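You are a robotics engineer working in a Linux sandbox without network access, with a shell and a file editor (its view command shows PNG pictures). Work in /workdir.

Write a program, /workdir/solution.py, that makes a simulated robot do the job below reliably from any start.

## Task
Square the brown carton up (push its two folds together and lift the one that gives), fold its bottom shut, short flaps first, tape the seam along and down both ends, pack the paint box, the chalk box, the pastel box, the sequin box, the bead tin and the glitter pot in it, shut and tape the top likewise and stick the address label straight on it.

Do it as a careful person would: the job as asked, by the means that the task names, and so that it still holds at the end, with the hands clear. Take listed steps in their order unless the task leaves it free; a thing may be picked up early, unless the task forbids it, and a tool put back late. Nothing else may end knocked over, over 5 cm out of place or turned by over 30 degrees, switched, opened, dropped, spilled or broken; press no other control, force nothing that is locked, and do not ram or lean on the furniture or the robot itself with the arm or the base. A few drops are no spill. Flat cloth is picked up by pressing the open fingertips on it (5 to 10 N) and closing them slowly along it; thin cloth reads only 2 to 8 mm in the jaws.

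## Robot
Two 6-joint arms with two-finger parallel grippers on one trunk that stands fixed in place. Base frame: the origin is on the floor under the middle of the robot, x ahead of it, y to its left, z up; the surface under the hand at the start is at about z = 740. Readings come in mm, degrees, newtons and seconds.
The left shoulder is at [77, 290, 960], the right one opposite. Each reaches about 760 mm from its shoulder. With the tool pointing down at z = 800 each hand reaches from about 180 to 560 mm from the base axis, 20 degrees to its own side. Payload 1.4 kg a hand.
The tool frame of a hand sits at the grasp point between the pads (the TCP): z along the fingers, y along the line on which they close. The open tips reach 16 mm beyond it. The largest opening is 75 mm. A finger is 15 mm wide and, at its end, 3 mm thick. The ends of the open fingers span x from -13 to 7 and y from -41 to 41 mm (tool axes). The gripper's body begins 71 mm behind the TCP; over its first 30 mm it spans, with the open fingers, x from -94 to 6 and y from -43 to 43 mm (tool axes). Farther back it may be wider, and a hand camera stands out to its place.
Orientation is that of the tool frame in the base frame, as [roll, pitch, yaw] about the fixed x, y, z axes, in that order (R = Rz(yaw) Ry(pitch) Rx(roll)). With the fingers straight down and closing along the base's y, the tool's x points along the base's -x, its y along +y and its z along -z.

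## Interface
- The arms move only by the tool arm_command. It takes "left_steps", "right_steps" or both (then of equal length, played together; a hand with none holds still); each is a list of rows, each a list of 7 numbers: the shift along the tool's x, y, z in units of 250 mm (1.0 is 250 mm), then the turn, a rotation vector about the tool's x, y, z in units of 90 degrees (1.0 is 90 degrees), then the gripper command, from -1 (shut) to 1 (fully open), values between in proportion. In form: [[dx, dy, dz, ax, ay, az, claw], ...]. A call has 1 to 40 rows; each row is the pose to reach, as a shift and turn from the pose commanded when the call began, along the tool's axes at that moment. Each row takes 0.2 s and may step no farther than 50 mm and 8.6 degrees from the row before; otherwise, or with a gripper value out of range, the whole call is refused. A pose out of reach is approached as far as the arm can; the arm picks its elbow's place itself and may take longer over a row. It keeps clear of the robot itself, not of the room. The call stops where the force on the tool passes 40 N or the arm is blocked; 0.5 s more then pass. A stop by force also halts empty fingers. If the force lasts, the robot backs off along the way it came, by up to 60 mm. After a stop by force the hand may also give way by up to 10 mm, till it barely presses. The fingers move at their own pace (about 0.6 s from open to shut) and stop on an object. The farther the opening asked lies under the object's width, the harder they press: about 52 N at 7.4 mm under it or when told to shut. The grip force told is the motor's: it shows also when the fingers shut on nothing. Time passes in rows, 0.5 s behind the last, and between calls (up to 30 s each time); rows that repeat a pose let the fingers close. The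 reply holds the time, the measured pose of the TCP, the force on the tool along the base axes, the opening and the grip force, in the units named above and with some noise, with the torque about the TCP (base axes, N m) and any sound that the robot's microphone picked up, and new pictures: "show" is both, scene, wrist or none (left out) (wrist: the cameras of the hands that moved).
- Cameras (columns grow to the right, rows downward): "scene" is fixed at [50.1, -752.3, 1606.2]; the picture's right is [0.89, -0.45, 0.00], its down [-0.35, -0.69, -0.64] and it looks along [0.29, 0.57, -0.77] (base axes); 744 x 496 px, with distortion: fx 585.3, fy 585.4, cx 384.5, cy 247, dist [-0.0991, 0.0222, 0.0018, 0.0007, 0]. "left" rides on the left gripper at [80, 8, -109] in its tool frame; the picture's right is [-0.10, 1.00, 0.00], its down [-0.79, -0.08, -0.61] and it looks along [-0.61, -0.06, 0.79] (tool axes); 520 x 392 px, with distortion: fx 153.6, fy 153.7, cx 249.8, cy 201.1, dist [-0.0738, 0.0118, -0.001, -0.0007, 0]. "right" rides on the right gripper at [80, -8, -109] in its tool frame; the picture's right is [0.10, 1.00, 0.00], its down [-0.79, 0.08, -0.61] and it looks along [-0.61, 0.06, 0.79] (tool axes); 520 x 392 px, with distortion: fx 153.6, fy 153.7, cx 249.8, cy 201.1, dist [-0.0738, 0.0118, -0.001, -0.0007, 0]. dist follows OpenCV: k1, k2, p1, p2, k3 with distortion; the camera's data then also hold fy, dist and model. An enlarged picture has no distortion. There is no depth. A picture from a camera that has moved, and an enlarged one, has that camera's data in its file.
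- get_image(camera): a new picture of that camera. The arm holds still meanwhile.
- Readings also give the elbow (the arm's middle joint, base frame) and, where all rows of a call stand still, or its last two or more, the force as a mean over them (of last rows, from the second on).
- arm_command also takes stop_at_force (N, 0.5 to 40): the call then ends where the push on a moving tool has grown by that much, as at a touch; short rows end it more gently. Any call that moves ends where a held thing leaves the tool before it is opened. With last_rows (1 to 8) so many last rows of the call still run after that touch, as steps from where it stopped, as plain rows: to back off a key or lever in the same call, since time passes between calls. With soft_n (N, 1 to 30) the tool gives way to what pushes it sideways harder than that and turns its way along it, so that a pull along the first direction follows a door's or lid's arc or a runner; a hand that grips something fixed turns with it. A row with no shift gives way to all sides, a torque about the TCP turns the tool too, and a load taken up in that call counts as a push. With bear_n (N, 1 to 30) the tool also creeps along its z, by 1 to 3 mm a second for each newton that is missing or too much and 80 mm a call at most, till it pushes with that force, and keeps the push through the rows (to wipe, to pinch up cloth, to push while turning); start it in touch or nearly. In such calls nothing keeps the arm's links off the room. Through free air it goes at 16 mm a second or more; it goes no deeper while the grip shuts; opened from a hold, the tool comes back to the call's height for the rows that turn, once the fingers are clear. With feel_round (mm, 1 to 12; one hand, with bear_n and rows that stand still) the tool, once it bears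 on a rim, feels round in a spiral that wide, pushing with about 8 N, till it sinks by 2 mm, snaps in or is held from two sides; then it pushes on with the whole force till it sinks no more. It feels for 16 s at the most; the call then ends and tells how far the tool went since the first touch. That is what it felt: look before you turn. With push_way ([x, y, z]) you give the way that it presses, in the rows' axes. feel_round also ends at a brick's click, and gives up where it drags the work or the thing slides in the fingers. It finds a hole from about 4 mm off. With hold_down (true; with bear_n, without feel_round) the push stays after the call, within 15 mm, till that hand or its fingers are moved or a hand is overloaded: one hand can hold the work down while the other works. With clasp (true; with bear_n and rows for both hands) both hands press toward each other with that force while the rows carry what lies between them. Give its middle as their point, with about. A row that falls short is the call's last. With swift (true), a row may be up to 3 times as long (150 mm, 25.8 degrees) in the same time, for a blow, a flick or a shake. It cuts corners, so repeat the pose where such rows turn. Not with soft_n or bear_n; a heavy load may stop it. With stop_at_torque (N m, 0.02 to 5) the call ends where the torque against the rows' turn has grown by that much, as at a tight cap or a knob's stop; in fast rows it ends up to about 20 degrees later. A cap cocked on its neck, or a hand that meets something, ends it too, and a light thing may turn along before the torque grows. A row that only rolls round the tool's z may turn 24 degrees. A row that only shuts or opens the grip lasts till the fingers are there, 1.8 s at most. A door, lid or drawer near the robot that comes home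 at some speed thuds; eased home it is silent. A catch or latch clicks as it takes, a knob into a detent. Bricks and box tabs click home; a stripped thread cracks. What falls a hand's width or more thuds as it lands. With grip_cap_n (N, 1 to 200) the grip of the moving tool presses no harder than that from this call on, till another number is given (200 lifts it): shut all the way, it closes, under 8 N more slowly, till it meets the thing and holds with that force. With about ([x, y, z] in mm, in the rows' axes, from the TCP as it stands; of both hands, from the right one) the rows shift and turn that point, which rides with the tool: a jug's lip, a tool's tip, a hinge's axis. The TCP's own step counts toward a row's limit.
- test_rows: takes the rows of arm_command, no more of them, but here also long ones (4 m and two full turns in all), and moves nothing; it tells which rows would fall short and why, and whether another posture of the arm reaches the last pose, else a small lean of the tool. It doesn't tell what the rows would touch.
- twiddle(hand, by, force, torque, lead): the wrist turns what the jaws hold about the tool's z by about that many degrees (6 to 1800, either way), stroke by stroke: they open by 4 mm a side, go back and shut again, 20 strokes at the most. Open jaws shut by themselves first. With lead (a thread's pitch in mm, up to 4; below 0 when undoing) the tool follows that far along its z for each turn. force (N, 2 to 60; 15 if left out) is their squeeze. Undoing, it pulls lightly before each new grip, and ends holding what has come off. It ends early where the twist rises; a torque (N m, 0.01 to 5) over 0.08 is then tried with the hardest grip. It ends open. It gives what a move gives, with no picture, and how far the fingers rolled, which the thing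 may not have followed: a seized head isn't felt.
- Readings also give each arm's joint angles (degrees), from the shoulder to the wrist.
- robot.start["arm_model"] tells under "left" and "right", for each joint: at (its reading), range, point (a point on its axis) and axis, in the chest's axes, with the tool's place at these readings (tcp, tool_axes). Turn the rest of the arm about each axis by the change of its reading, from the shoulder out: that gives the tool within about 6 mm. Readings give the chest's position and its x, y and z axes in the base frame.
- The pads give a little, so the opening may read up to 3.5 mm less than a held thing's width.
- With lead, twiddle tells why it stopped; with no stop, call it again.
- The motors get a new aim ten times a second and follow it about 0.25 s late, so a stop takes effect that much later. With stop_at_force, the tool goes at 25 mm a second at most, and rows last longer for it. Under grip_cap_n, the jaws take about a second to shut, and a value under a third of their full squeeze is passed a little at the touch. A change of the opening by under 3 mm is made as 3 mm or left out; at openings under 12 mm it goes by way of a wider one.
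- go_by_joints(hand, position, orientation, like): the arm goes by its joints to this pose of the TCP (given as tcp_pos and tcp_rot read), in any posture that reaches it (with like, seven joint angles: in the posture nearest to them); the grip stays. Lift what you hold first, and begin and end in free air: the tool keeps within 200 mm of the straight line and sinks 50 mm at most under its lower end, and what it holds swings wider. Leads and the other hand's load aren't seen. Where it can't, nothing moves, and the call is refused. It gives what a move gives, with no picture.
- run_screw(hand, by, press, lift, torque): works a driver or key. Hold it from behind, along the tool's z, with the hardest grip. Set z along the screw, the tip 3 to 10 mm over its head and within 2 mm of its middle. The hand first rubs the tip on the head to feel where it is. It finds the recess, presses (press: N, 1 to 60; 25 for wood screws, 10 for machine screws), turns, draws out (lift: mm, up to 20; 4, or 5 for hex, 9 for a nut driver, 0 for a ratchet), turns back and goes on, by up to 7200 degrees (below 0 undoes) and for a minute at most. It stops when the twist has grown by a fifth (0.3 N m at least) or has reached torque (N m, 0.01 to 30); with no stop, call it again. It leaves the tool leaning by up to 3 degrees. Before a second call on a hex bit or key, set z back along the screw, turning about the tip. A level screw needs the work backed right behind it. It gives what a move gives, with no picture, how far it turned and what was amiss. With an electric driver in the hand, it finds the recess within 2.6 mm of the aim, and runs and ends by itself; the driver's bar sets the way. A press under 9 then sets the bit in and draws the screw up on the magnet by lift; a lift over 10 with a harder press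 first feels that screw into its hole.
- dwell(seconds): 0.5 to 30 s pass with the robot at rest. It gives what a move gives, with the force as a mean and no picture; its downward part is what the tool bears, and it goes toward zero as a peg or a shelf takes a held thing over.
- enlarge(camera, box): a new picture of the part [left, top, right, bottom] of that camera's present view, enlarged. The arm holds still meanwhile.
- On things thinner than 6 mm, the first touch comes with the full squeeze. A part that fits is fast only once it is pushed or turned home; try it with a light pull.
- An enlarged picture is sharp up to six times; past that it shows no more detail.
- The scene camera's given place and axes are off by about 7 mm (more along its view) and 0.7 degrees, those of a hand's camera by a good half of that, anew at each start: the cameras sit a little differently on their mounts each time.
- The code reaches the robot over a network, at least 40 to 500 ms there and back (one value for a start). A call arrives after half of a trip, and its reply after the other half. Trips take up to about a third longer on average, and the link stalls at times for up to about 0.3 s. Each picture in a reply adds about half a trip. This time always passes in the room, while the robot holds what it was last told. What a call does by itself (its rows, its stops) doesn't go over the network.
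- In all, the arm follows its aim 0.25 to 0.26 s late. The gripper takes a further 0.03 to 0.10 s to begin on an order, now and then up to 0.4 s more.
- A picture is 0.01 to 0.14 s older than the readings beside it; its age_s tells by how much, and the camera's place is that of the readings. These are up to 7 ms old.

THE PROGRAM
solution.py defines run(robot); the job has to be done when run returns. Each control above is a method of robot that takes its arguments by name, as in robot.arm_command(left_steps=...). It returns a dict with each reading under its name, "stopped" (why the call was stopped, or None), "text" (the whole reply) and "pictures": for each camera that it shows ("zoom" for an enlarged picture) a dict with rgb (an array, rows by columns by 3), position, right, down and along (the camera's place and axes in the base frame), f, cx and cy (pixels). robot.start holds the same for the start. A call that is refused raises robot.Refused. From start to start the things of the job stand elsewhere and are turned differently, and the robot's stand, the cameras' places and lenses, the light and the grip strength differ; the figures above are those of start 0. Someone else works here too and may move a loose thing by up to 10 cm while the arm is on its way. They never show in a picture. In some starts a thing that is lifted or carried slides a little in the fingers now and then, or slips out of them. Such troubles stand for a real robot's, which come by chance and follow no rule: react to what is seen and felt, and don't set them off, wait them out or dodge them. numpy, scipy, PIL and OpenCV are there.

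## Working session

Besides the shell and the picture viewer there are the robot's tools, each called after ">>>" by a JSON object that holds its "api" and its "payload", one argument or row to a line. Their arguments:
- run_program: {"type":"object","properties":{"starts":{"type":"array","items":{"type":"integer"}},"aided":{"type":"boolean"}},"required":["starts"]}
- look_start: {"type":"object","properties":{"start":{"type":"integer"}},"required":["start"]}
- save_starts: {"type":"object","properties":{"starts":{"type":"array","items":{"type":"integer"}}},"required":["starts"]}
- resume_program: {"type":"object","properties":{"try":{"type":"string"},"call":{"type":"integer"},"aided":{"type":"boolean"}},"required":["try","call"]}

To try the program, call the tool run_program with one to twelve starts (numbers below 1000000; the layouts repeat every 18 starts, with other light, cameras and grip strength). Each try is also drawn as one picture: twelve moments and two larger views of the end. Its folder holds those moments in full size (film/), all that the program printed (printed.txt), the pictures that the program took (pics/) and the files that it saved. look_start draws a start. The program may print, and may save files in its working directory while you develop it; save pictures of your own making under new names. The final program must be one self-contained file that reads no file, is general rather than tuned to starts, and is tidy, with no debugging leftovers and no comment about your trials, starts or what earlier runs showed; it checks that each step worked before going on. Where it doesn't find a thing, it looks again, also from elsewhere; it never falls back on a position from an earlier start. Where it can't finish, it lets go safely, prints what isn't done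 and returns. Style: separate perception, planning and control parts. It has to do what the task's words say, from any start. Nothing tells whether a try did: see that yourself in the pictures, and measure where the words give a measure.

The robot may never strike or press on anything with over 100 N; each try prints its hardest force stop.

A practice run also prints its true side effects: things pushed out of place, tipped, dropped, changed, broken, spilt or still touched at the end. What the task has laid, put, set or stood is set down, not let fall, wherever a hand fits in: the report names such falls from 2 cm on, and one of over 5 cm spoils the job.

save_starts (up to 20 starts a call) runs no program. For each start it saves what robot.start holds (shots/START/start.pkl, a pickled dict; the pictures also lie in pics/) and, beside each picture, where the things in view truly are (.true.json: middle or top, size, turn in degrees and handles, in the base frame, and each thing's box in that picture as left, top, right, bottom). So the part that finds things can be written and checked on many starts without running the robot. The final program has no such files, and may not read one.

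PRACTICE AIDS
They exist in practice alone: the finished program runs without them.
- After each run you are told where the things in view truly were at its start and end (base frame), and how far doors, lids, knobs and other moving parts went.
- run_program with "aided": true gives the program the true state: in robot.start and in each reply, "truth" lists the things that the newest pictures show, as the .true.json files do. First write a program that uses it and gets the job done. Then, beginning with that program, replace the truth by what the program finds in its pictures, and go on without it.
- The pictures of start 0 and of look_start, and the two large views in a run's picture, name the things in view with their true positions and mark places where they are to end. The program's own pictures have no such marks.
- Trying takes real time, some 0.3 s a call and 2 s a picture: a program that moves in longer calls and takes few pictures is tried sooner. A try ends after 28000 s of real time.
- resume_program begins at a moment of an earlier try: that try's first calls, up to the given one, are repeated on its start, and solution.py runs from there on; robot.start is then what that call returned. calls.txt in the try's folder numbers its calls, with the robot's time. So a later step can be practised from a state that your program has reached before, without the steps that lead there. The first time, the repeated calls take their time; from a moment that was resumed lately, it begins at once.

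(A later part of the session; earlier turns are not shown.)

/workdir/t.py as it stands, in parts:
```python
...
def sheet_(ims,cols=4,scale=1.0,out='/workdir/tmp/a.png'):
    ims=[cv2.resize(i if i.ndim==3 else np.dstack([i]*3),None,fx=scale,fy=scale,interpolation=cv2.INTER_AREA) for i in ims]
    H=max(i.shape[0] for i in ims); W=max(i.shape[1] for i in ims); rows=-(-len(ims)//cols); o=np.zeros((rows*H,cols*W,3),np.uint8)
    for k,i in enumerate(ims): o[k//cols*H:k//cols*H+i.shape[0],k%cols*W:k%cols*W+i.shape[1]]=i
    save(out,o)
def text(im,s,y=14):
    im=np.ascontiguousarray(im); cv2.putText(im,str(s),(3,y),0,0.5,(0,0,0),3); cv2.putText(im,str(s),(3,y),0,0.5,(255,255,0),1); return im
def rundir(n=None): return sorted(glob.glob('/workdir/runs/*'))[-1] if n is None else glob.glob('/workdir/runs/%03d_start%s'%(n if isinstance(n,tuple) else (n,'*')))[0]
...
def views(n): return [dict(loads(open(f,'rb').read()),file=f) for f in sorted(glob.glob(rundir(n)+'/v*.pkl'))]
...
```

```bash
cd /workdir; for d in runs/086_*; do echo $d $(grep "   tape" $d/dev.txt | head -4 | sed 's/   tape//; s/\(\.[0-9][0-9]\)[0-9]*/\1/g'); done; ./py - <<'E'
from t import *
ims=[]
for s in (18,20,22,32,35):
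    L=open(rundir((86,s))+'/dev.txt').read().split('\n'); i=[k for k,l in enumerate(L) if l.startswith('   tape')][0]
    n=int([l for l in L[:i] if l.startswith('  mv')][-1].split()[1])
    vs={int(v['file'].split('/v')[-1][:-4]):v for v in views((86,s))}
    ks=sorted(vs); j=ks.index(min(k for k in ks if k>n))
    ims+=[text(vs[k]['view'].rgb.copy(),f'{s} {k} '+vs[k]['view'].hand) for k in (ks[j-1],ks[j],ks[j+2])]
sheet_([ims[3*i+j] for j in range(3) for i in range(5)],5,0.6)
E
```

```text
runs/086_start18 [1.0, 1.0, 0.0] [1.0, 1.0, 0.0] [1.0, 1.0, 0.0] [1.0, 1.0, 0.0]
runs/086_start19 [1.0, 1.0, 0.0] [1.0, 1.0, 0.0] [1.0, 1.0, 0.0] [1.0, 1.0, 0.0]
runs/086_start20 [1.0, 1.0, 0.0] [1.0, 1.0, 0.0] [1.0, 1.0, 0.16] [1.0, 1.0, 0.16]
runs/086_start21
runs/086_start22 [1.0, 1.0, 0.0] [1.0, 1.0, 0.0] [1.0, 1.0, 0.33] [1.0, 1.0, 0.33]
runs/086_start23 [1.0, 1.0, 0.0] [1.0, 1.0, 0.16] [1.0, 1.0, 0.16] [1.0, 1.0, 0.16]
runs/086_start25 [1.0, 1.0, 0.5] [1.0, 1.0, 0.5] [1.0, 1.0, 0.0] [1.0, 1.0, 0.0]
runs/086_start26
runs/086_start32 [1.0, 1.0, 0.16] [1.0, 1.0, 0.16] [1.0, 1.0, 1.0]
runs/086_start33 [1.0, 1.0, 0.33] [1.0, 1.0, 0.33] [0.67, 0.0, 1.0] [0.67, 0.0, 1.0]
runs/086_start34
runs/086_start35 [0.6, 0.0, 1.0] [0.6, 0.0, 1.0]
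```

View /workdir/tmp/a.png

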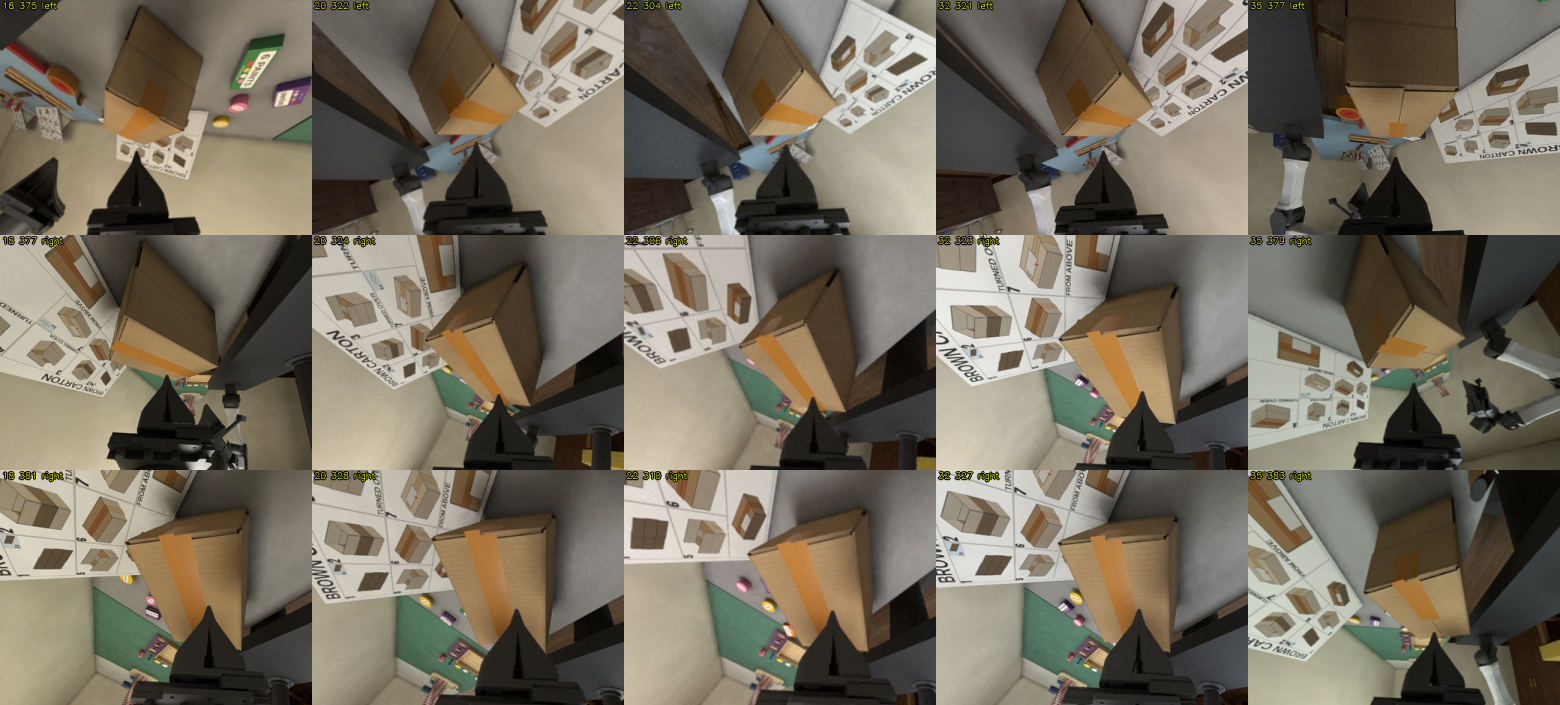

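```bash
cd /workdir && awk '/^== 6/{f=1} f' runs/086_start35/dev.txt | grep -v "fit\|mv .* r " | cut -c1-150 | sed -n 1,75p | awk 'NR<4 || NR>14'
```

```text
== 6 tape the bottom  call 262 t 692 real 947
  mv 263 l [ 300.   84. 1006.] err [ 0. -1.  1.] 0d F [ 0. -1.  0.] w [0. 0. 0.] o 0.0
  mv 265 l [ 315.   76. 1090.] err [ 0. -0. -1.] 0d F [ 0.  1. -1.] w [0. 0. 0.] o 0.0
   grip [-192.   -2.    3.  180.] [-192.7    1.8    4.5  180. ]
   grip [-192.7    1.8    4.5  180. ] [-193.2    5.     3.5  180. ]
   roll 293 [-148.  -48.   88.] off [-3.  1. -1.] shift [0. 0. 0.] trim [0. 0. 0.] 
   roll 294 [-134.  -48.   88.] off [-2.  2. -5.] shift [0. 0. 0.] trim [ 0.5  0.  -0.2] heard: rip
   roll 295 [-134.  -48.   88.] off [ 0.  0. -3.] shift [0. 2. 0.] trim [0.4 0.  0.2] heard: rip
   roll 296 [-134.  -36.   88.] off [ 0. -0. -4.] shift [0. 2. 0.] trim [0.1 0.  0.6] heard: rip
   roll 297 [-134.  -24.   88.] off [ 0.  0. -3.] shift [0. 2. 0.] trim [-0.4  0.   1. ] 
   roll 298 [-134.  -12.   88.] off [ 0.  0. -3.] shift [0. 2. 0.] trim [-0.6 -0.   1.4] heard: rip
   roll 299 [-134.   -4.   88.] off [2. 3. 4.] shift [0. 2. 0.] trim [-0.9  0.   1.7] 
   roll 300 [-130.    7.   88.] off [-2. -0. -9.] shift [0. 2. 0.] trim [-0.9  1.5  1.7] heard: rip
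   roll 301 [-114.   12.   88.] off [ -8. -14. -14.] shift [0. 2. 0.] trim [-0.9  2.3  0. ] 
   roll 302 [-114.   12.   88.] off [ -2. -15.  -4.] shift [  0.   2. -11.] trim [0.6 2.9 0. ] 
   roll 303 [-114.   12.   88.] off [ -0. -15.  -1.] shift [  0.   2. -14.] trim [1.1 3.6 0. ] 
   roll 304 [-95.  12.  88.] off [  3. -30.   1.] shift [  0.   2. -15.] trim [1.2 4.2 0. ] 
   roll 305 [-95.  12.  88.] off [  4. -29.  -0.] shift [  0.   2. -14.] trim [0.4 5.6 0. ] 
   roll 306 [-95.  12.  88.] off [  2. -26.  -0.] shift [  0.   2. -14.] trim [-0.5  6.9  0. ] 
   roll 307 [-76.  12.  88.] off [  1. -39.   0.] shift [  0.   2. -14.] trim [-0.9  6.9  0. ] 
   roll 308 [-76.  12.  88.] off [  0. -39.  -0.] shift [  0.   2. -14.] trim [-1.2  6.9  0. ] 
   roll 309 [-76.  12.  88.] off [  1. -39.   0.] shift [  0.   2. -14.] trim [-1.3  6.9  0. ] 
  ! 310 arm_command left hand out of reach, approached as far as the arm can: row 1 (row 1: the arm would meet the other arm; short by 7.0 mm and 1.0 
  mv 310 l [419. -23. 921.] err [-10.   9. -46.] 4d F [ 2. -1. 22.] w [0. 0. 0.] o 31.4
  REFUSED go_by_joints it found no way there; nothing moved
  mv 311 l [356.  89. 925.] err [-54.  28. -40.] 18d F [ 1.  2. 18.] w [0. 0. 0.] o 0.0
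  mv 314 l [411.  60. 942.] err [ 0. -1.  4.] 1d F [-2.  1.  2.] w [0. 0. 0.] o 0.0
  mv 315 l [406.  67. 922.] err [-5.  6. -7.] 3d F [ 0.  1. 21.] w [  0.   0. -22.] o 0.0
   grip [-193.2    5.     3.5  180. ] [-193.7    4.7    3.2  180. ]
   roll 317 [-55.  12.  82.] off [-66.  72. -65.] shift [  0.   2. -14.] trim [-1.4  6.9  0. ] 
   roll 318 [-55.  12.  82.] off [-27.  59. -38.] shift [  0.   1. -18.] trim [5.  4.9 0. ] 
   roll 319 [-55.  12.  82.] off [-10.  39. -25.] shift [  0.   0. -18.] trim [6.6 2.4 0. ] 
   roll 320 [-34.  12.  76.] off [ -6.  24. -27.] shift [  0.   0. -18.] trim [7.  0.6 0. ] 
   roll 321 [-34.  12.  76.] off [ -5.  12. -25.] shift [  0.   0. -18.] trim [ 7.  -0.4  0. ] 
   roll 322 [-34.  12.  76.] off [ -5.   8. -24.] shift [  0.   0. -18.] trim [ 6.9 -0.9  0. ] 
   roll 323 [-12.  12.  70.] off [-11.   6. -32.] shift [  0.   0. -18.] trim [ 6.9 -1.1  0. ] 
   roll 324 [-12.  12.  70.] off [-11.   6. -32.] shift [  0.   0. -18.] trim [ 6.9 -1.3  0. ] 
   roll 325 [-12.  12.  70.] off [-11.   5. -33.] shift [  0.   0. -18.] trim [ 6.9 -1.4  0. ] 
   roll 326 [ 9. 12. 64.] off [-17. -14. -30.] shift [  0.   0. -18.] trim [ 6.9 -1.4  0. ] 
   roll 327 [ 9. 12. 64.] off [-17. -14. -30.] shift [  0.   0. -18.] trim [ 6.9 -1.   0. ] 
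   roll 328 [ 9. 12. 64.] off [-17. -14. -30.] shift [  0.   0. -18.] trim [ 7.  -0.7  0. ] 
   roll 329 [30. 12. 58.] off [-21. -32. -22.] shift [  0.   0. -18.] trim [ 7.  -0.5  0. ] 
   roll 330 [30. 12. 58.] off [-21. -32. -21.] shift [  0.   0. -18.] trim [7.  0.5 0. ] 
   roll 331 [30. 12. 58.] off [-21. -31. -22.] shift [  0.   0. -18.] trim [6.9 1.3 0. ] 
   grip [-193.7    4.7    3.2  180. ] [-192.8    3.5    3.8  180. ]
   roll 333 [50. 12. 53.] off [-17. -40.  -3.] shift [  0.   0. -18.] trim [6.8 1.8 0. ] 
   roll 334 [50. 12. 53.] off [-16. -38.  -4.] shift [  0.   0. -18.] trim [5.8 4.  0. ] 
   roll 335 [50. 12. 53.] off [-16. -35.  -5.] shift [  0.   0. -18.] trim [4.5 5.3 0. ] 
   roll 336 [71. 12. 47.] off [-24. -44.  -5.] shift [  0.   0. -18.] trim [3.6 6.  0. ] 
   roll 337 [71. 12. 47.] off [-25. -43.  -6.] shift [  0.   0. -18.] trim [2.7 6.5 0. ] 
   roll 338 [71. 12. 47.] off [-25. -43.  -6.] shift [  0.   0. -18.] trim [2.1 6.7 0. ] 
   roll 339 [91. 12. 41.] off [22. 46.  3.] shift [  0.   0. -18.] trim [1.7 6.8 0. ] heard: rip
   roll 340 [91. 12. 41.] off [26. 56.  3.] shift [  0.   0. -15.] trim [-0.3  5.2  0. ] heard: rip
   roll 341 [91. 12. 41.] off [13. 34.  1.] shift [  0.   0. -13.] trim [-2.9  3.4  0. ] heard: ripheard: rip
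   roll 342 [112.  12.  40.] off [-0.  6.  3.] shift [  0.   0. -12.] trim [-3.2  1.9  0. ] heard: rip
   roll 343 [112.  12.  40.] off [-1.  4.  2.] shift [ 0.  0. -9.] trim [-2.7  1.3  0. ] heard: rip
   roll 344 [122.  12.  40.] off [-3. -4.  1.] shift [ 0.  0. -8.] trim [-2.1  0.9  0. ] 
   roll 345 [130.   9.  40.] off [-22. -38.   5.] shift [ 0.  0. -8.] trim [-2.1  0.9 -0.6] 
   roll 346 [134.  -1.  40.] off [-34. -61.  17.] shift [ 0.  0. -8.] trim [-2.1  0.5 -1.3] 
   roll 347 [134. -10.  40.] off [-33. -61.  26.] shift [ 0.  0. -8.] trim [-2.1 -0.  -1.3] 
   roll 348 [134. -10.  40.] off [-13. -42.  20.] shift [  0. -18.  -3.] trim [ 3.8  0.  -5.5] heard: rip
   roll 349 [134. -10.  40.] off [ -9. -40.  18.] shift [ -0. -18.  -1.] trim [ 4.5  0.  -5.4] heard: rip
   roll 350 [134. -23.  40.] off [ -5. -36.  29.] shift [ -0. -18.  -0.] trim [ 4.7 -0.  -5.2] heard: rip
   roll 351 [134. -23.  40.] off [ -4. -37.  29.] shift [ -0. -18.  -0.] trim [ 4.5  0.  -5.4] heard: rip
```

```bash
cd /workdir && awk '/^== 6/{f=1} f' runs/086_start35/dev.txt | grep  "SEE" | head -3| cut -c1-150; python3 - <<'E'
import re,glob
for d in sorted(glob.glob('/workdir/runs/08[26]_*')):
    L=[l for l in open(d+'/dev.txt') if l.startswith('   roll')]; out=[];cur=None
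    for l in L:
        m=re.findall(r'\[([^\]]*)\]',l); st=[int(float(v)) for v in m[0].split()]; off=[int(float(v)) for v in m[1].split()]; sh=[int(float(v)) for v in m[2].split()]
        if st[0]==-148: cur=[]; out.append(cur); seen=set()
        if (st[0],st[1]) in ((-134,-4),(-130,7),(-114,12)) and (st[0],st[1]) not in seen: seen.add((st[0],st[1])); cur.append('%d,%d'%tuple(off[1:])); 
        if st[0]==-134 and st[1]==-4: cur.insert(0,'sy%d'%sh[1])
        if st[0]==-76 and st[0] not in seen: seen.add(st[0]); cur.append('sz%d e%d'%(sh[2],off[1]))
    if out: print(d[-7:],' | '.join(' '.join(c) for c in out))
E
```

```text
  SEE 268 carton [436.3 -38.8  46.2] [95. 70. 89. 60.] sk 0 | T90 mid [436. -44. 876.] yaw 46.3 bb:53 fb:53 lb:89 lt:0 lw:88 rb:89
  SEE 280 carton [430.5 -42.5  45.1] [90. 93. 90. 93.] sk 0 | T90 mid [433. -44. 876.] yaw 46.3 bb:90 fb:90 lb:90 lw:88 rb:90
  SEE 282 gun [272.5 -97.1 111.9] err -
start11 sy4 6,5 29,-2 26,-8 sz-8 e-10 | sy5 11,8 39,-3 26,-9 sz-9 e-7
start13 sy1 12,9 42,-2 30,-8 sz-8 e-12
_start6 sy4 17,9 40,-3 29,-9 sz-10 e-14 | sy3 33,8 50,-4 39,-10 sz-11 e-12
_start9 sy2 5,5 3,-5 18,-7 sz-7 e-6 | sy3 9,8 33,-2 22,-8 sz-7 e-9
start18 sy1 28,10 50,-2 40,-7 sz-7 e-10 | sy1 12,9 44,-2 34,-7 sz-8 e-11 | sy1 6,5 45,-2 36,-7 sz-8 e-11 | sy0 7,6 41,-2 35,-7 sz-7 e-10
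start19 sy3 8,7 8,-2 23,-7 sz-7 e-9 | sy3 6,5 30,-1 33,-7 sz-7 e-13 | sy3 6,5 24,-2 24,-7 sz-7 e-10 | sy3 6,5 36,-2 28,-7 sz-7 e-10
start20  | sy4 35,10 45,-2 34,-7 sz-8 e-14 | sy4 20,10 42,-2 32,-7 sz-8 e-14 | sy4 4,5 42,-1 36,-7 sz-8 e-13 | sy4 32,10 40,-1 34,-7 sz-8 e-14
start22 sy1 3,3 6,-2 27,-6 sz-7 e-9 | sy2 3,3 2,-5 -14,-12 sz-12 e71 | sy2 2,3 3,-4 -13,-10 sz-12 e70 | sy2 6,6 2,-7 -14,-12 sz-11 e73
start23  | sy2 34,10 43,-2 31,-8 sz-8 e-13 |  | sy2 33,10 45,-2 32,-8 sz-8 e-13 | sy2 23,10 44,-2 34,-8 sz-8 e-15 |  | sy3 9,8 41,-2 28,-8 sz-8 e-13
start25 sy-1 32,8 51,-4 40,-9 sz-10 e-13 | sy0 38,8 45,-3 35,-9 sz-10 e-14 |  | sy0 31,9 54,-3 39,-8 sz-9 e-15 | sy0 31,8 45,-3 36,-9 sz-9 e-15
start32 sy0 3,5 2,-3 20,-5 sz-5 e-7 | sy1 4,6 1,-4 -14,-9 sz-13 e-41
start33 sy5 5,6 32,-1 26,-6 sz-7 e-12 | sy6 5,5 2,-6 -15,-14 sz-18 e-39
start35 sy2 3,4 0,-9 -14,-14 sz-14 e-39
```

```bash
cd /workdir && awk '/^== 2/{f=1} f' runs/086_start26/dev.txt | grep -v "fit" | cut -c1-135 | sed -n 1,48p | grep -v "mv .* l .*err \[[- 0-9.]*\] 0d"; tail -12 runs/086_start26/dev.txt | cut -c1-150;  for d in runs/086_*; do echo ${d:14} $(awk '/^== 2/{f=1} /^== 3/{f=0} f' $d/dev.txt | grep "spans\|SEE.*tube\|TROUBLE" | sed 's/.*spans \([0-9]*\) \([0-9]*\).*/(\1,\2)/; s/.*tube \[[^]]*\] \([0-9]*\).*/\1/; s/.*TROUBLE.*/T/'); done
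```

```text
== 2 square the carton up  call 54 t 121 real 272
  mv 57 r [ 390. -106. 1012.] err [ 2. -3.  0.] 0d F [-2. -1. -2.] w [0. 0. 0.] o 0.0
  SEE 58 tube [483.5  58.8  11.8] 3 | T0 bb:0 bt:0 fb:0 ft:0 lb:0 lt:0 lw:2
  mv 59 r [ 445. -353.  956.] err [-0.  1.  4.] 0d F [ 0. -0.  0.] w [0. 0. 0.] o 0.0
  SEE 60 gun [ 643.7 -334.1   21.1] err [-1.5  5.1  1.1]
  mv 61 r [ 457. -371.  823.] err [0. 0. 1.] 0d F [-6. -0. -0.] w [0. 0. 0.] o 51.9
  mv 63 r [ 462. -371.  754.] err [2. 1. 3.] 0d F [-1. -0.  2.] w [0. 0. 0.] o 51.9
  mv 64 r [ 462. -371.  754.] err [1. 1. 3.] 0d F [-1.  0.  1.] w [0. 0. 0.] o 21.8
  mv 65 r [ 459. -372.  836.] err [-1.  0. -5.] 1d F [-1.  1. -7.] w [0. 0. 0.] o 21.8
  mv 66 r [ 375. -411.  818.] err [-2.  1. -3.] 1d F [ 2. -0. -3.] w [0. 0. 0.] o 21.8
  mv 69 r [ 376. -413.  766.] err [ 0. -1.  3.] 1d F [-0.  1. -2.] w [0. 0. 0.] o 21.8
  mv 70 r [ 375. -412.  755.] err [-2. -0.  5.] 0d F [-3. -0.  4.] w [0. 0. 0.] o 21.8
  mv 71 r [ 375. -413.  753.] err [-1. -1.  4.] 0d F [-2. -0.  2.] w [0. 0. 0.] o 51.7
  mv 72 r [ 375. -412.  819.] err [-2. -0. -2.] 1d F [-0. -1. -3.] w [0. 0. 0.] o 51.7
  mv 73 r [ 375. -412.  821.] err [-1. -1. -0.] 0d F [-0.  0. -0.] w [0. 0. 0.] o 0.0
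  mv 76 r [ 398. -111. 1015.] err [ 1. -0. -3.] 0d F [-0. -0.  0.] w [0. 0. 0.] o 0.0
  SEE 77 tube [484.1  59.4  11.6] 3 | T0 bb:0 bt:0 fb:0 ft:0 lb:0 lt:0 lw:2
  mv 79 r [ 549. -252.  802.] err [0. 2. 1.] 1d F [-3.  1. -1.] w [0. 0. 0.] o 0.0
  mv 80 l [462. 179. 756.] err [ 3. -1.  4.] 1d F [-0.  0.  0.] w [0. 0. 0.] o 0.0
  mv 80 r [ 545. -240.  756.] err [-0. -2.  4.] 0d F [ 1. -0.  0.] w [0. 0. 0.] o 0.0
  mv 81 l [454. 185. 737.] err [-5.  4. -3.] 2d F [-3.  0.  5.] w [ 0.  0. -5.] o 0.0
  mv 81 r [ 538. -240.  737.] err [-7. -2. -3.] 2d F [-4. -1.  4.] w [ 0.  0. -4.] o 0.0
  mv 82 l [453. 185. 736.] err [-6.  4. -4.] 2d F [-0.  1.  9.] w [ 0.  0. -8.] o 0.0
  mv 82 r [ 542. -236.  738.] err [-3. -1. -2.] 1d F [ 3. -1. -0.] w [0. 0. 0.] o 0.0
  mv 83 l [453. 186. 736.] err [-6.  5. -4.] 2d F [-0.  0.  9.] w [ 0.  0. -8.] o 0.0
  mv 83 r [ 542. -236.  738.] err [-3. -2. -4.] 1d F [ 0. -1. -1.] w [0. 0. 0.] o 0.0
  mv 84 l [453. 186. 736.] err [-6.  5. -4.] 2d F [-0.  1.  8.] w [ 0.  0. -8.] o 0.0
  mv 84 r [ 542. -235.  738.] err [-2. -1. -5.] 1d F [ 2.  0. -1.] w [0. 0. 0.] o 0.0
  mv 85 l [453. 186. 735.] err [-6.  5. -5.] 2d F [ 1.  1. 11.] w [  0.   0. -12.] o 0.0
  mv 85 r [ 537. -215.  742.] err [-5. 10. -3.] 2d F [ 3. -3. -1.] w [-1.  4.  0.] o 0.0
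  mv 86 l [453. 186. 735.] err [-6.  5. -5.] 2d F [-0.  2. 17.] w [  0.  -2. -17.] o 0.0
  mv 86 r [ 542. -210.  744.] err [ 1.  4. -0.] 2d F [ 4. -9. -1.] w [-2.  9.  1.] o 0.0
  mv 87 l [453. 186. 735.] err [-6.  5. -5.] 2d F [-0.  3. 16.] w [  0.  -2. -17.] o 0.0
  mv 87 r [ 540. -210.  757.] err [ 0.  2. -6.] 1d F [ 5. -8. -2.] w [-2.  9. -0.] o 0.0
  mv 88 l [452. 184. 735.] err [-7.  3. -5.] 2d F [-5. 11. 19.] w [  2. -11. -20.] o 0.0
  mv 88 r [ 539. -205.  762.] err [-1.  8. -1.] 2d F [  2. -16.   1.] w [-4. 18. -2.] o 0.0
  mv 89 l [452. 183. 736.] err [-7.  2. -4.] 2d F [-4. 16. 18.] w [  3. -16. -20.] o 0.0
  mv 89 r [ 539. -202.  759.] err [-1. 10. -2.] 2d F [  7. -22.   1.] w [-5. 22. -3.] o 0.0
  ! 90 arm_command stopped in row 6 (right hand): the arm was blocked; the commanded pose is now the measured one
  mv 90 r [ 545. -217.  756.] err [0. 0. 0.] 0d F [  4. -24.   2.] w [0. 0. 0.] o 0.0
  TROUBLE 90 Trouble('a move was stopped: stopped in row 6 (right hand): the arm was blocked; the commanded pose is now the measured on
  mv 91 l [449. 186. 800.] err [-0. -1. -8.] 1d F [ 0.  0. -2.] w [0. 0. 0.] o 0.0
  mv 92 r [ 536. -197.  826.] err [-7. 11. -3.] 5d F [-1. -0. -1.] w [0. 0. 0.] o 0.0
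  mv 93 l [449. 186. 800.] err [ 0. -1. -8.] 1d F [-0. -0. -1.] w [0. 0. 0.] o 0.0
  mv 161 r [ 546. -183.  747.] err [-0.  4.  0.] 2d F [ 2. -9. -1.] w [-2.  9.  1.] o 0.0
  mv 162 l [446. 210. 735.] err [-6.  6. -5.] 2d F [-0.  3. 16.] w [  0.  -2. -17.] o 0.0
  mv 162 r [ 543. -184.  758.] err [-3.  1. -7.] 1d F [ 2. -9. -2.] w [-2.  9. -0.] o 0.0
  mv 163 l [446. 207. 736.] err [-6.  3. -4.] 1d F [-2. 12. 19.] w [  3. -11. -20.] o 0.0
  mv 163 r [ 543. -179.  763.] err [-3.  7. -2.] 2d F [  2. -17.   1.] w [-4. 17. -2.] o 0.0
  mv 164 l [446. 206. 736.] err [-6.  2. -4.] 1d F [-4. 15. 20.] w [  3. -14. -20.] o 0.0
  mv 164 r [ 542. -177.  763.] err [-3.  8. -2.] 2d F [  6. -21.   1.] w [-5. 21. -2.] o 0.0
  ! 165 arm_command stopped in row 6 (right hand): the arm was blocked; the commanded pose is now the measured one
  mv 165 l [444. 211. 738.] err [0. 0. 0.] 0d F [-5. 18. 19.] w [0. 0. 0.] o 0.0
  mv 165 r [ 547. -191.  758.] err [0. 0. 0.] 0d F [  7. -24.   2.] w [0. 0. 0.] o 0.0
  TROUBLE 165 Trouble('a move was stopped: stopped in row 6 (right hand): the arm was blocked; the commanded pose is now the measured one') 7 ['attemp
== end call 165 t 365 real 526 views 35
18 1 3 2 (1,375) 3 (12,281) 37 95
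19 3 3 (12,267) 41 93
20 3 (12,264) 43 93
21 3 (11,337) 20 (9,331) 19 (7,351) 20 (7,350) 20 (9,349) 20 T 19 T 19 T 19 (7,352) 19 (9,350) 20 (7,350) 19 T
22 2 (12,264) 42 91
23 3 3 (12,259) 42 93
25 3 3 (12,261) 47 93
26 3 3 T 3 T 3 T 3 T
32 3 (12,266) 44 93
33 3 3 (12,266) 41 94
34 2 (11,335) 20 (9,327) 23 T 20 T 20 T 20 T
35 3 4 (8,410) 3 (12,260) 45 94
```

```bash
cd /workdir && for s in 34 22; do awk '/^== 2/{f=1} f' runs/086_start$s/dev.txt | grep -v "fit" | sed -n '1,/spans/p' | grep "mv\|SEE" | cut -c6-90 | paste - - | tail -17 | sed 's/ *\t */ || /; s/\. */ /g; s/  */ /g' | cut -c1-170; echo; done
```

```text
66 r [ 352 -296 736 ] err [ 0 -3 -4 ] 1d F [-1 0 1 ] w [ 0 0 -4 ] o 0 0 || 67 l [413 135 737 ] err [-1 5 -3 ] 1d F [-0 -0 7 ] w [ 0 0 -8 ] o 0 0
67 r [ 352 -290 740 ] err [-1 -1 -2 ] 0d F [ 2 -1 -2 ] w [0 0 0 ] o 0 0 || 68 l [413 135 737 ] err [-1 5 -3 ] 1d F [-1 0 7 ] w [ 0 0 -8 ] o 0 0
68 r [ 352 -290 741 ] err [-1 -0 -3 ] 0d F [ 0 -0 -2 ] w [0 0 0 ] o 0 0 || 69 l [413 135 737 ] err [-1 5 -3 ] 1d F [-1 0 7 ] w [ 0 0 -8 ] o 0 0
69 r [ 351 -290 741 ] err [-1 -1 -3 ] 0d F [ 0 -0 -1 ] w [0 0 0 ] o 0 0 || 70 l [413 135 736 ] err [-1 6 -4 ] 2d F [-1 0 12 ] w [ 0 0 -12 ] o 0 0
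70 r [ 354 -274 746 ] err [-0 6 0 ] 2d F [-1 -5 0 ] w [1 4 0 ] o 0 0 || 71 l [412 134 736 ] err [-2 4 -4 ] 2d F [-1 2 16 ] w [ -0 -2 -17 ] o 0 0
71 r [ 353 -273 746 ] err [-1 2 1 ] 1d F [ 1 -11 -1 ] w [1 9 1 ] o 0 0 || 72 l [412 134 736 ] err [-2 4 -4 ] 2d F [-0 2 16 ] w [ -0 -2 -17 ] o 0 0
72 r [ 352 -272 760 ] err [-3 1 -4 ] 1d F [-1 -9 -2 ] w [ 1 9 -0 ] o 0 0 || 73 l [411 131 737 ] err [-3 2 -3 ] 1d F [ 2 11 19 ] w [ -2 -11 -20 ] o 0 0
73 r [ 351 -269 762 ] err [-4 3 -2 ] 1d F [ -1 -18 0 ] w [ 3 18 -2 ] o 0 || 74 l [411 130 737 ] err [-3 1 -3 ] 1d F [-0 14 19 ] w [ -2 -15 -20 ] o 0 0
74 r [ 351 -269 763 ] err [-4 4 -1 ] 1d F [ -5 -22 2 ] w [ 3 22 -2 ] o 0 || 75 l [411 129 737 ] err [-3 -1 -3 ] 1d F [ 3 18 19 ] w [ -3 -19 -20 ] o 0 0
75 r [ 350 -268 763 ] err [-4 5 -1 ] 2d F [ -5 -25 3 ] w [ 4 26 -3 ] o 0 || 76 l [411 131 736 ] err [-3 1 -4 ] 1d F [ 2 11 19 ] w [ -2 -12 -20 ] o 0 0
76 r [ 352 -267 774 ] err [-4 1 -7 ] 1d F [ -2 -17 -0 ] w [ 3 19 -3 ] o 0 || 77 l [412 134 736 ] err [-2 4 -4 ] 2d F [-1 5 18 ] w [ -1 -5 -20 ] o 0 0
77 r [ 355 -262 800 ] err [-2 -2 -5 ] 1d F [ -1 -12 0 ] w [ 2 12 -3 ] o 0 || 78 l [412 134 736 ] err [-2 5 -4 ] 2d F [-2 2 16 ] w [ -0 -2 -17 ] o 0 0
78 r [ 357 -250 828 ] err [-2 -4 -4 ] 1d F [-1 -9 1 ] w [ 1 9 -3 ] o 0 0 || 79 l [413 135 736 ] err [-1 5 -4 ] 2d F [-1 0 13 ] w [ -0 -1 -16 ] o 0 0
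79 r [ 360 -230 855 ] err [-2 -7 -4 ] 1d F [-2 -9 4 ] w [ 1 8 -4 ] o 0 0 || 80 l [407 136 739 ] err [-7 6 -1 ] 3d F [ 1 1 15 ] w [ 0 0 -15 ] o 0 0
80 r [ 369 -195 887 ] err [ 2 -5 3 ] 1d F [-2 -8 8 ] w [ 1 7 -5 ] o 0 0 || 81 l [407 135 739 ] err [-7 6 -1 ] 2d F [-2 3 14 ] w [ 0 0 -13 ] o 0 0
81 r [ 372 -161 903 ] err [-0 -8 3 ] 1d F [-4 -9 9 ] w [ 1 5 -7 ] o 0 0 || 82 l [407 135 739 ] err [-7 6 -1 ] 3d F [-1 4 11 ] w [ 0 0 -12 ] o 0 0
82 r [ 372 -154 905 ] err [ -7 -42 -1 ] 8d F [ -2 -12 12 ] w [ 1 4 -8 ] o || 

63 r [ 334 -341 741 ] err [-3 -0 -2 ] 1d F [ 1 -0 -2 ] w [0 0 0 ] o 0 0 || 64 l [479 63 736 ] err [-4 7 -4 ] 2d F [-0 0 7 ] w [ 0 0 -8 ] o 0 0
64 r [ 335 -341 743 ] err [-1 -0 -2 ] 0d F [ 0 -0 -2 ] w [0 0 0 ] o 0 0 || 65 l [479 63 736 ] err [-4 7 -4 ] 2d F [-1 0 7 ] w [ 0 0 -8 ] o 0 0
65 r [ 335 -342 744 ] err [-2 -0 -2 ] 0d F [ 0 -0 -1 ] w [0 0 0 ] o 0 0 || 66 l [479 64 735 ] err [-4 7 -5 ] 2d F [ 2 -0 12 ] w [ 0 0 -12 ] o 0 0
66 r [ 341 -324 747 ] err [1 8 2 ] 2d F [-1 -2 1 ] w [1 4 0 ] o 0 0 || 67 l [479 63 734 ] err [-4 6 -6 ] 2d F [ 2 1 16 ] w [ -1 -2 -17 ] o 0 0
67 r [ 342 -322 747 ] err [-0 3 2 ] 1d F [ -3 -11 2 ] w [3 8 1 ] o 0 0 || 68 l [479 63 734 ] err [-4 6 -6 ] 2d F [ 2 2 16 ] w [ -1 -2 -17 ] o 0 0
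68 r [ 343 -322 762 ] err [-0 1 -3 ] 1d F [-3 -8 -2 ] w [ 3 8 -0 ] o 0 0 || 69 l [477 59 734 ] err [-6 2 -6 ] 2d F [ 4 9 19 ] w [ -4 -10 -20 ] o 0 0
69 r [ 345 -319 764 ] err [ 2 4 -0 ] 1d F [ -6 -16 0 ] w [ 6 17 -2 ] o 0 || 70 l [476 57 734 ] err [-7 1 -6 ] 2d F [ 6 13 18 ] w [ -5 -14 -20 ] o 0 0
70 r [ 346 -318 765 ] err [3 5 1 ] 2d F [ -6 -19 1 ] w [ 8 21 -2 ] o 0 0 || 71 l [475 56 735 ] err [-8 -1 -5 ] 2d F [ 9 16 19 ] w [ -6 -18 -20 ] o 0 0
71 r [ 347 -317 765 ] err [3 6 1 ] 2d F [ -6 -23 2 ] w [ 9 24 -3 ] o 0 0 || 72 l [476 59 734 ] err [-7 2 -6 ] 2d F [ 4 10 18 ] w [ -4 -11 -20 ] o 0 0
72 r [ 349 -317 780 ] err [ 4 2 -2 ] 1d F [ -6 -16 1 ] w [ 6 18 -3 ] o 0 || 73 l [478 62 733 ] err [-5 5 -7 ] 2d F [ 2 4 19 ] w [ -2 -5 -20 ] o 0 0
73 r [ 353 -312 805 ] err [ 5 -1 -2 ] 1d F [ -2 -11 0 ] w [ 4 11 -3 ] o 0 || 74 l [478 63 734 ] err [-5 6 -6 ] 2d F [ 3 1 16 ] w [ -1 -2 -17 ] o 0 0
74 r [ 357 -299 832 ] err [ 4 -2 -1 ] 1d F [-3 -8 1 ] w [ 3 8 -3 ] o 0 0 || 75 l [479 63 734 ] err [-4 7 -6 ] 2d F [-1 1 14 ] w [ -0 -1 -16 ] o 0 0
75 r [ 365 -279 860 ] err [ 4 -2 0 ] 1d F [-3 -7 3 ] w [ 3 7 -4 ] o 0 0 || 76 l [478 63 735 ] err [-5 6 -5 ] 3d F [-1 -0 13 ] w [ 0 0 -15 ] o 0 0
76 r [ 378 -245 888 ] err [5 0 3 ] 2d F [-4 -6 6 ] w [ 2 6 -5 ] o 0 0 || 77 l [478 63 735 ] err [-5 6 -5 ] 3d F [ 1 1 13 ] w [ 0 0 -13 ] o 0 0
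77 r [ 392 -203 906 ] err [7 6 5 ] 3d F [-4 -4 6 ] w [ 2 5 -7 ] o 0 0 || 78 l [478 63 736 ] err [-5 6 -4 ] 2d F [ 0 0 11 ] w [ 0 0 -12 ] o 0 0
78 r [ 407 -162 910 ] err [7 9 3 ] 3d F [-2 -3 6 ] w [ 1 4 -8 ] o 0 0 || 79 l [478 62 736 ] err [-5 6 -4 ] 3d F [3 1 8 ] w [ 0 0 -10 ] o 0 0
79 r [ 417 -131 906 ] err [4 2 2 ] 1d F [-1 -2 7 ] w [ 1 2 -9 ] o 0 0 || 
```

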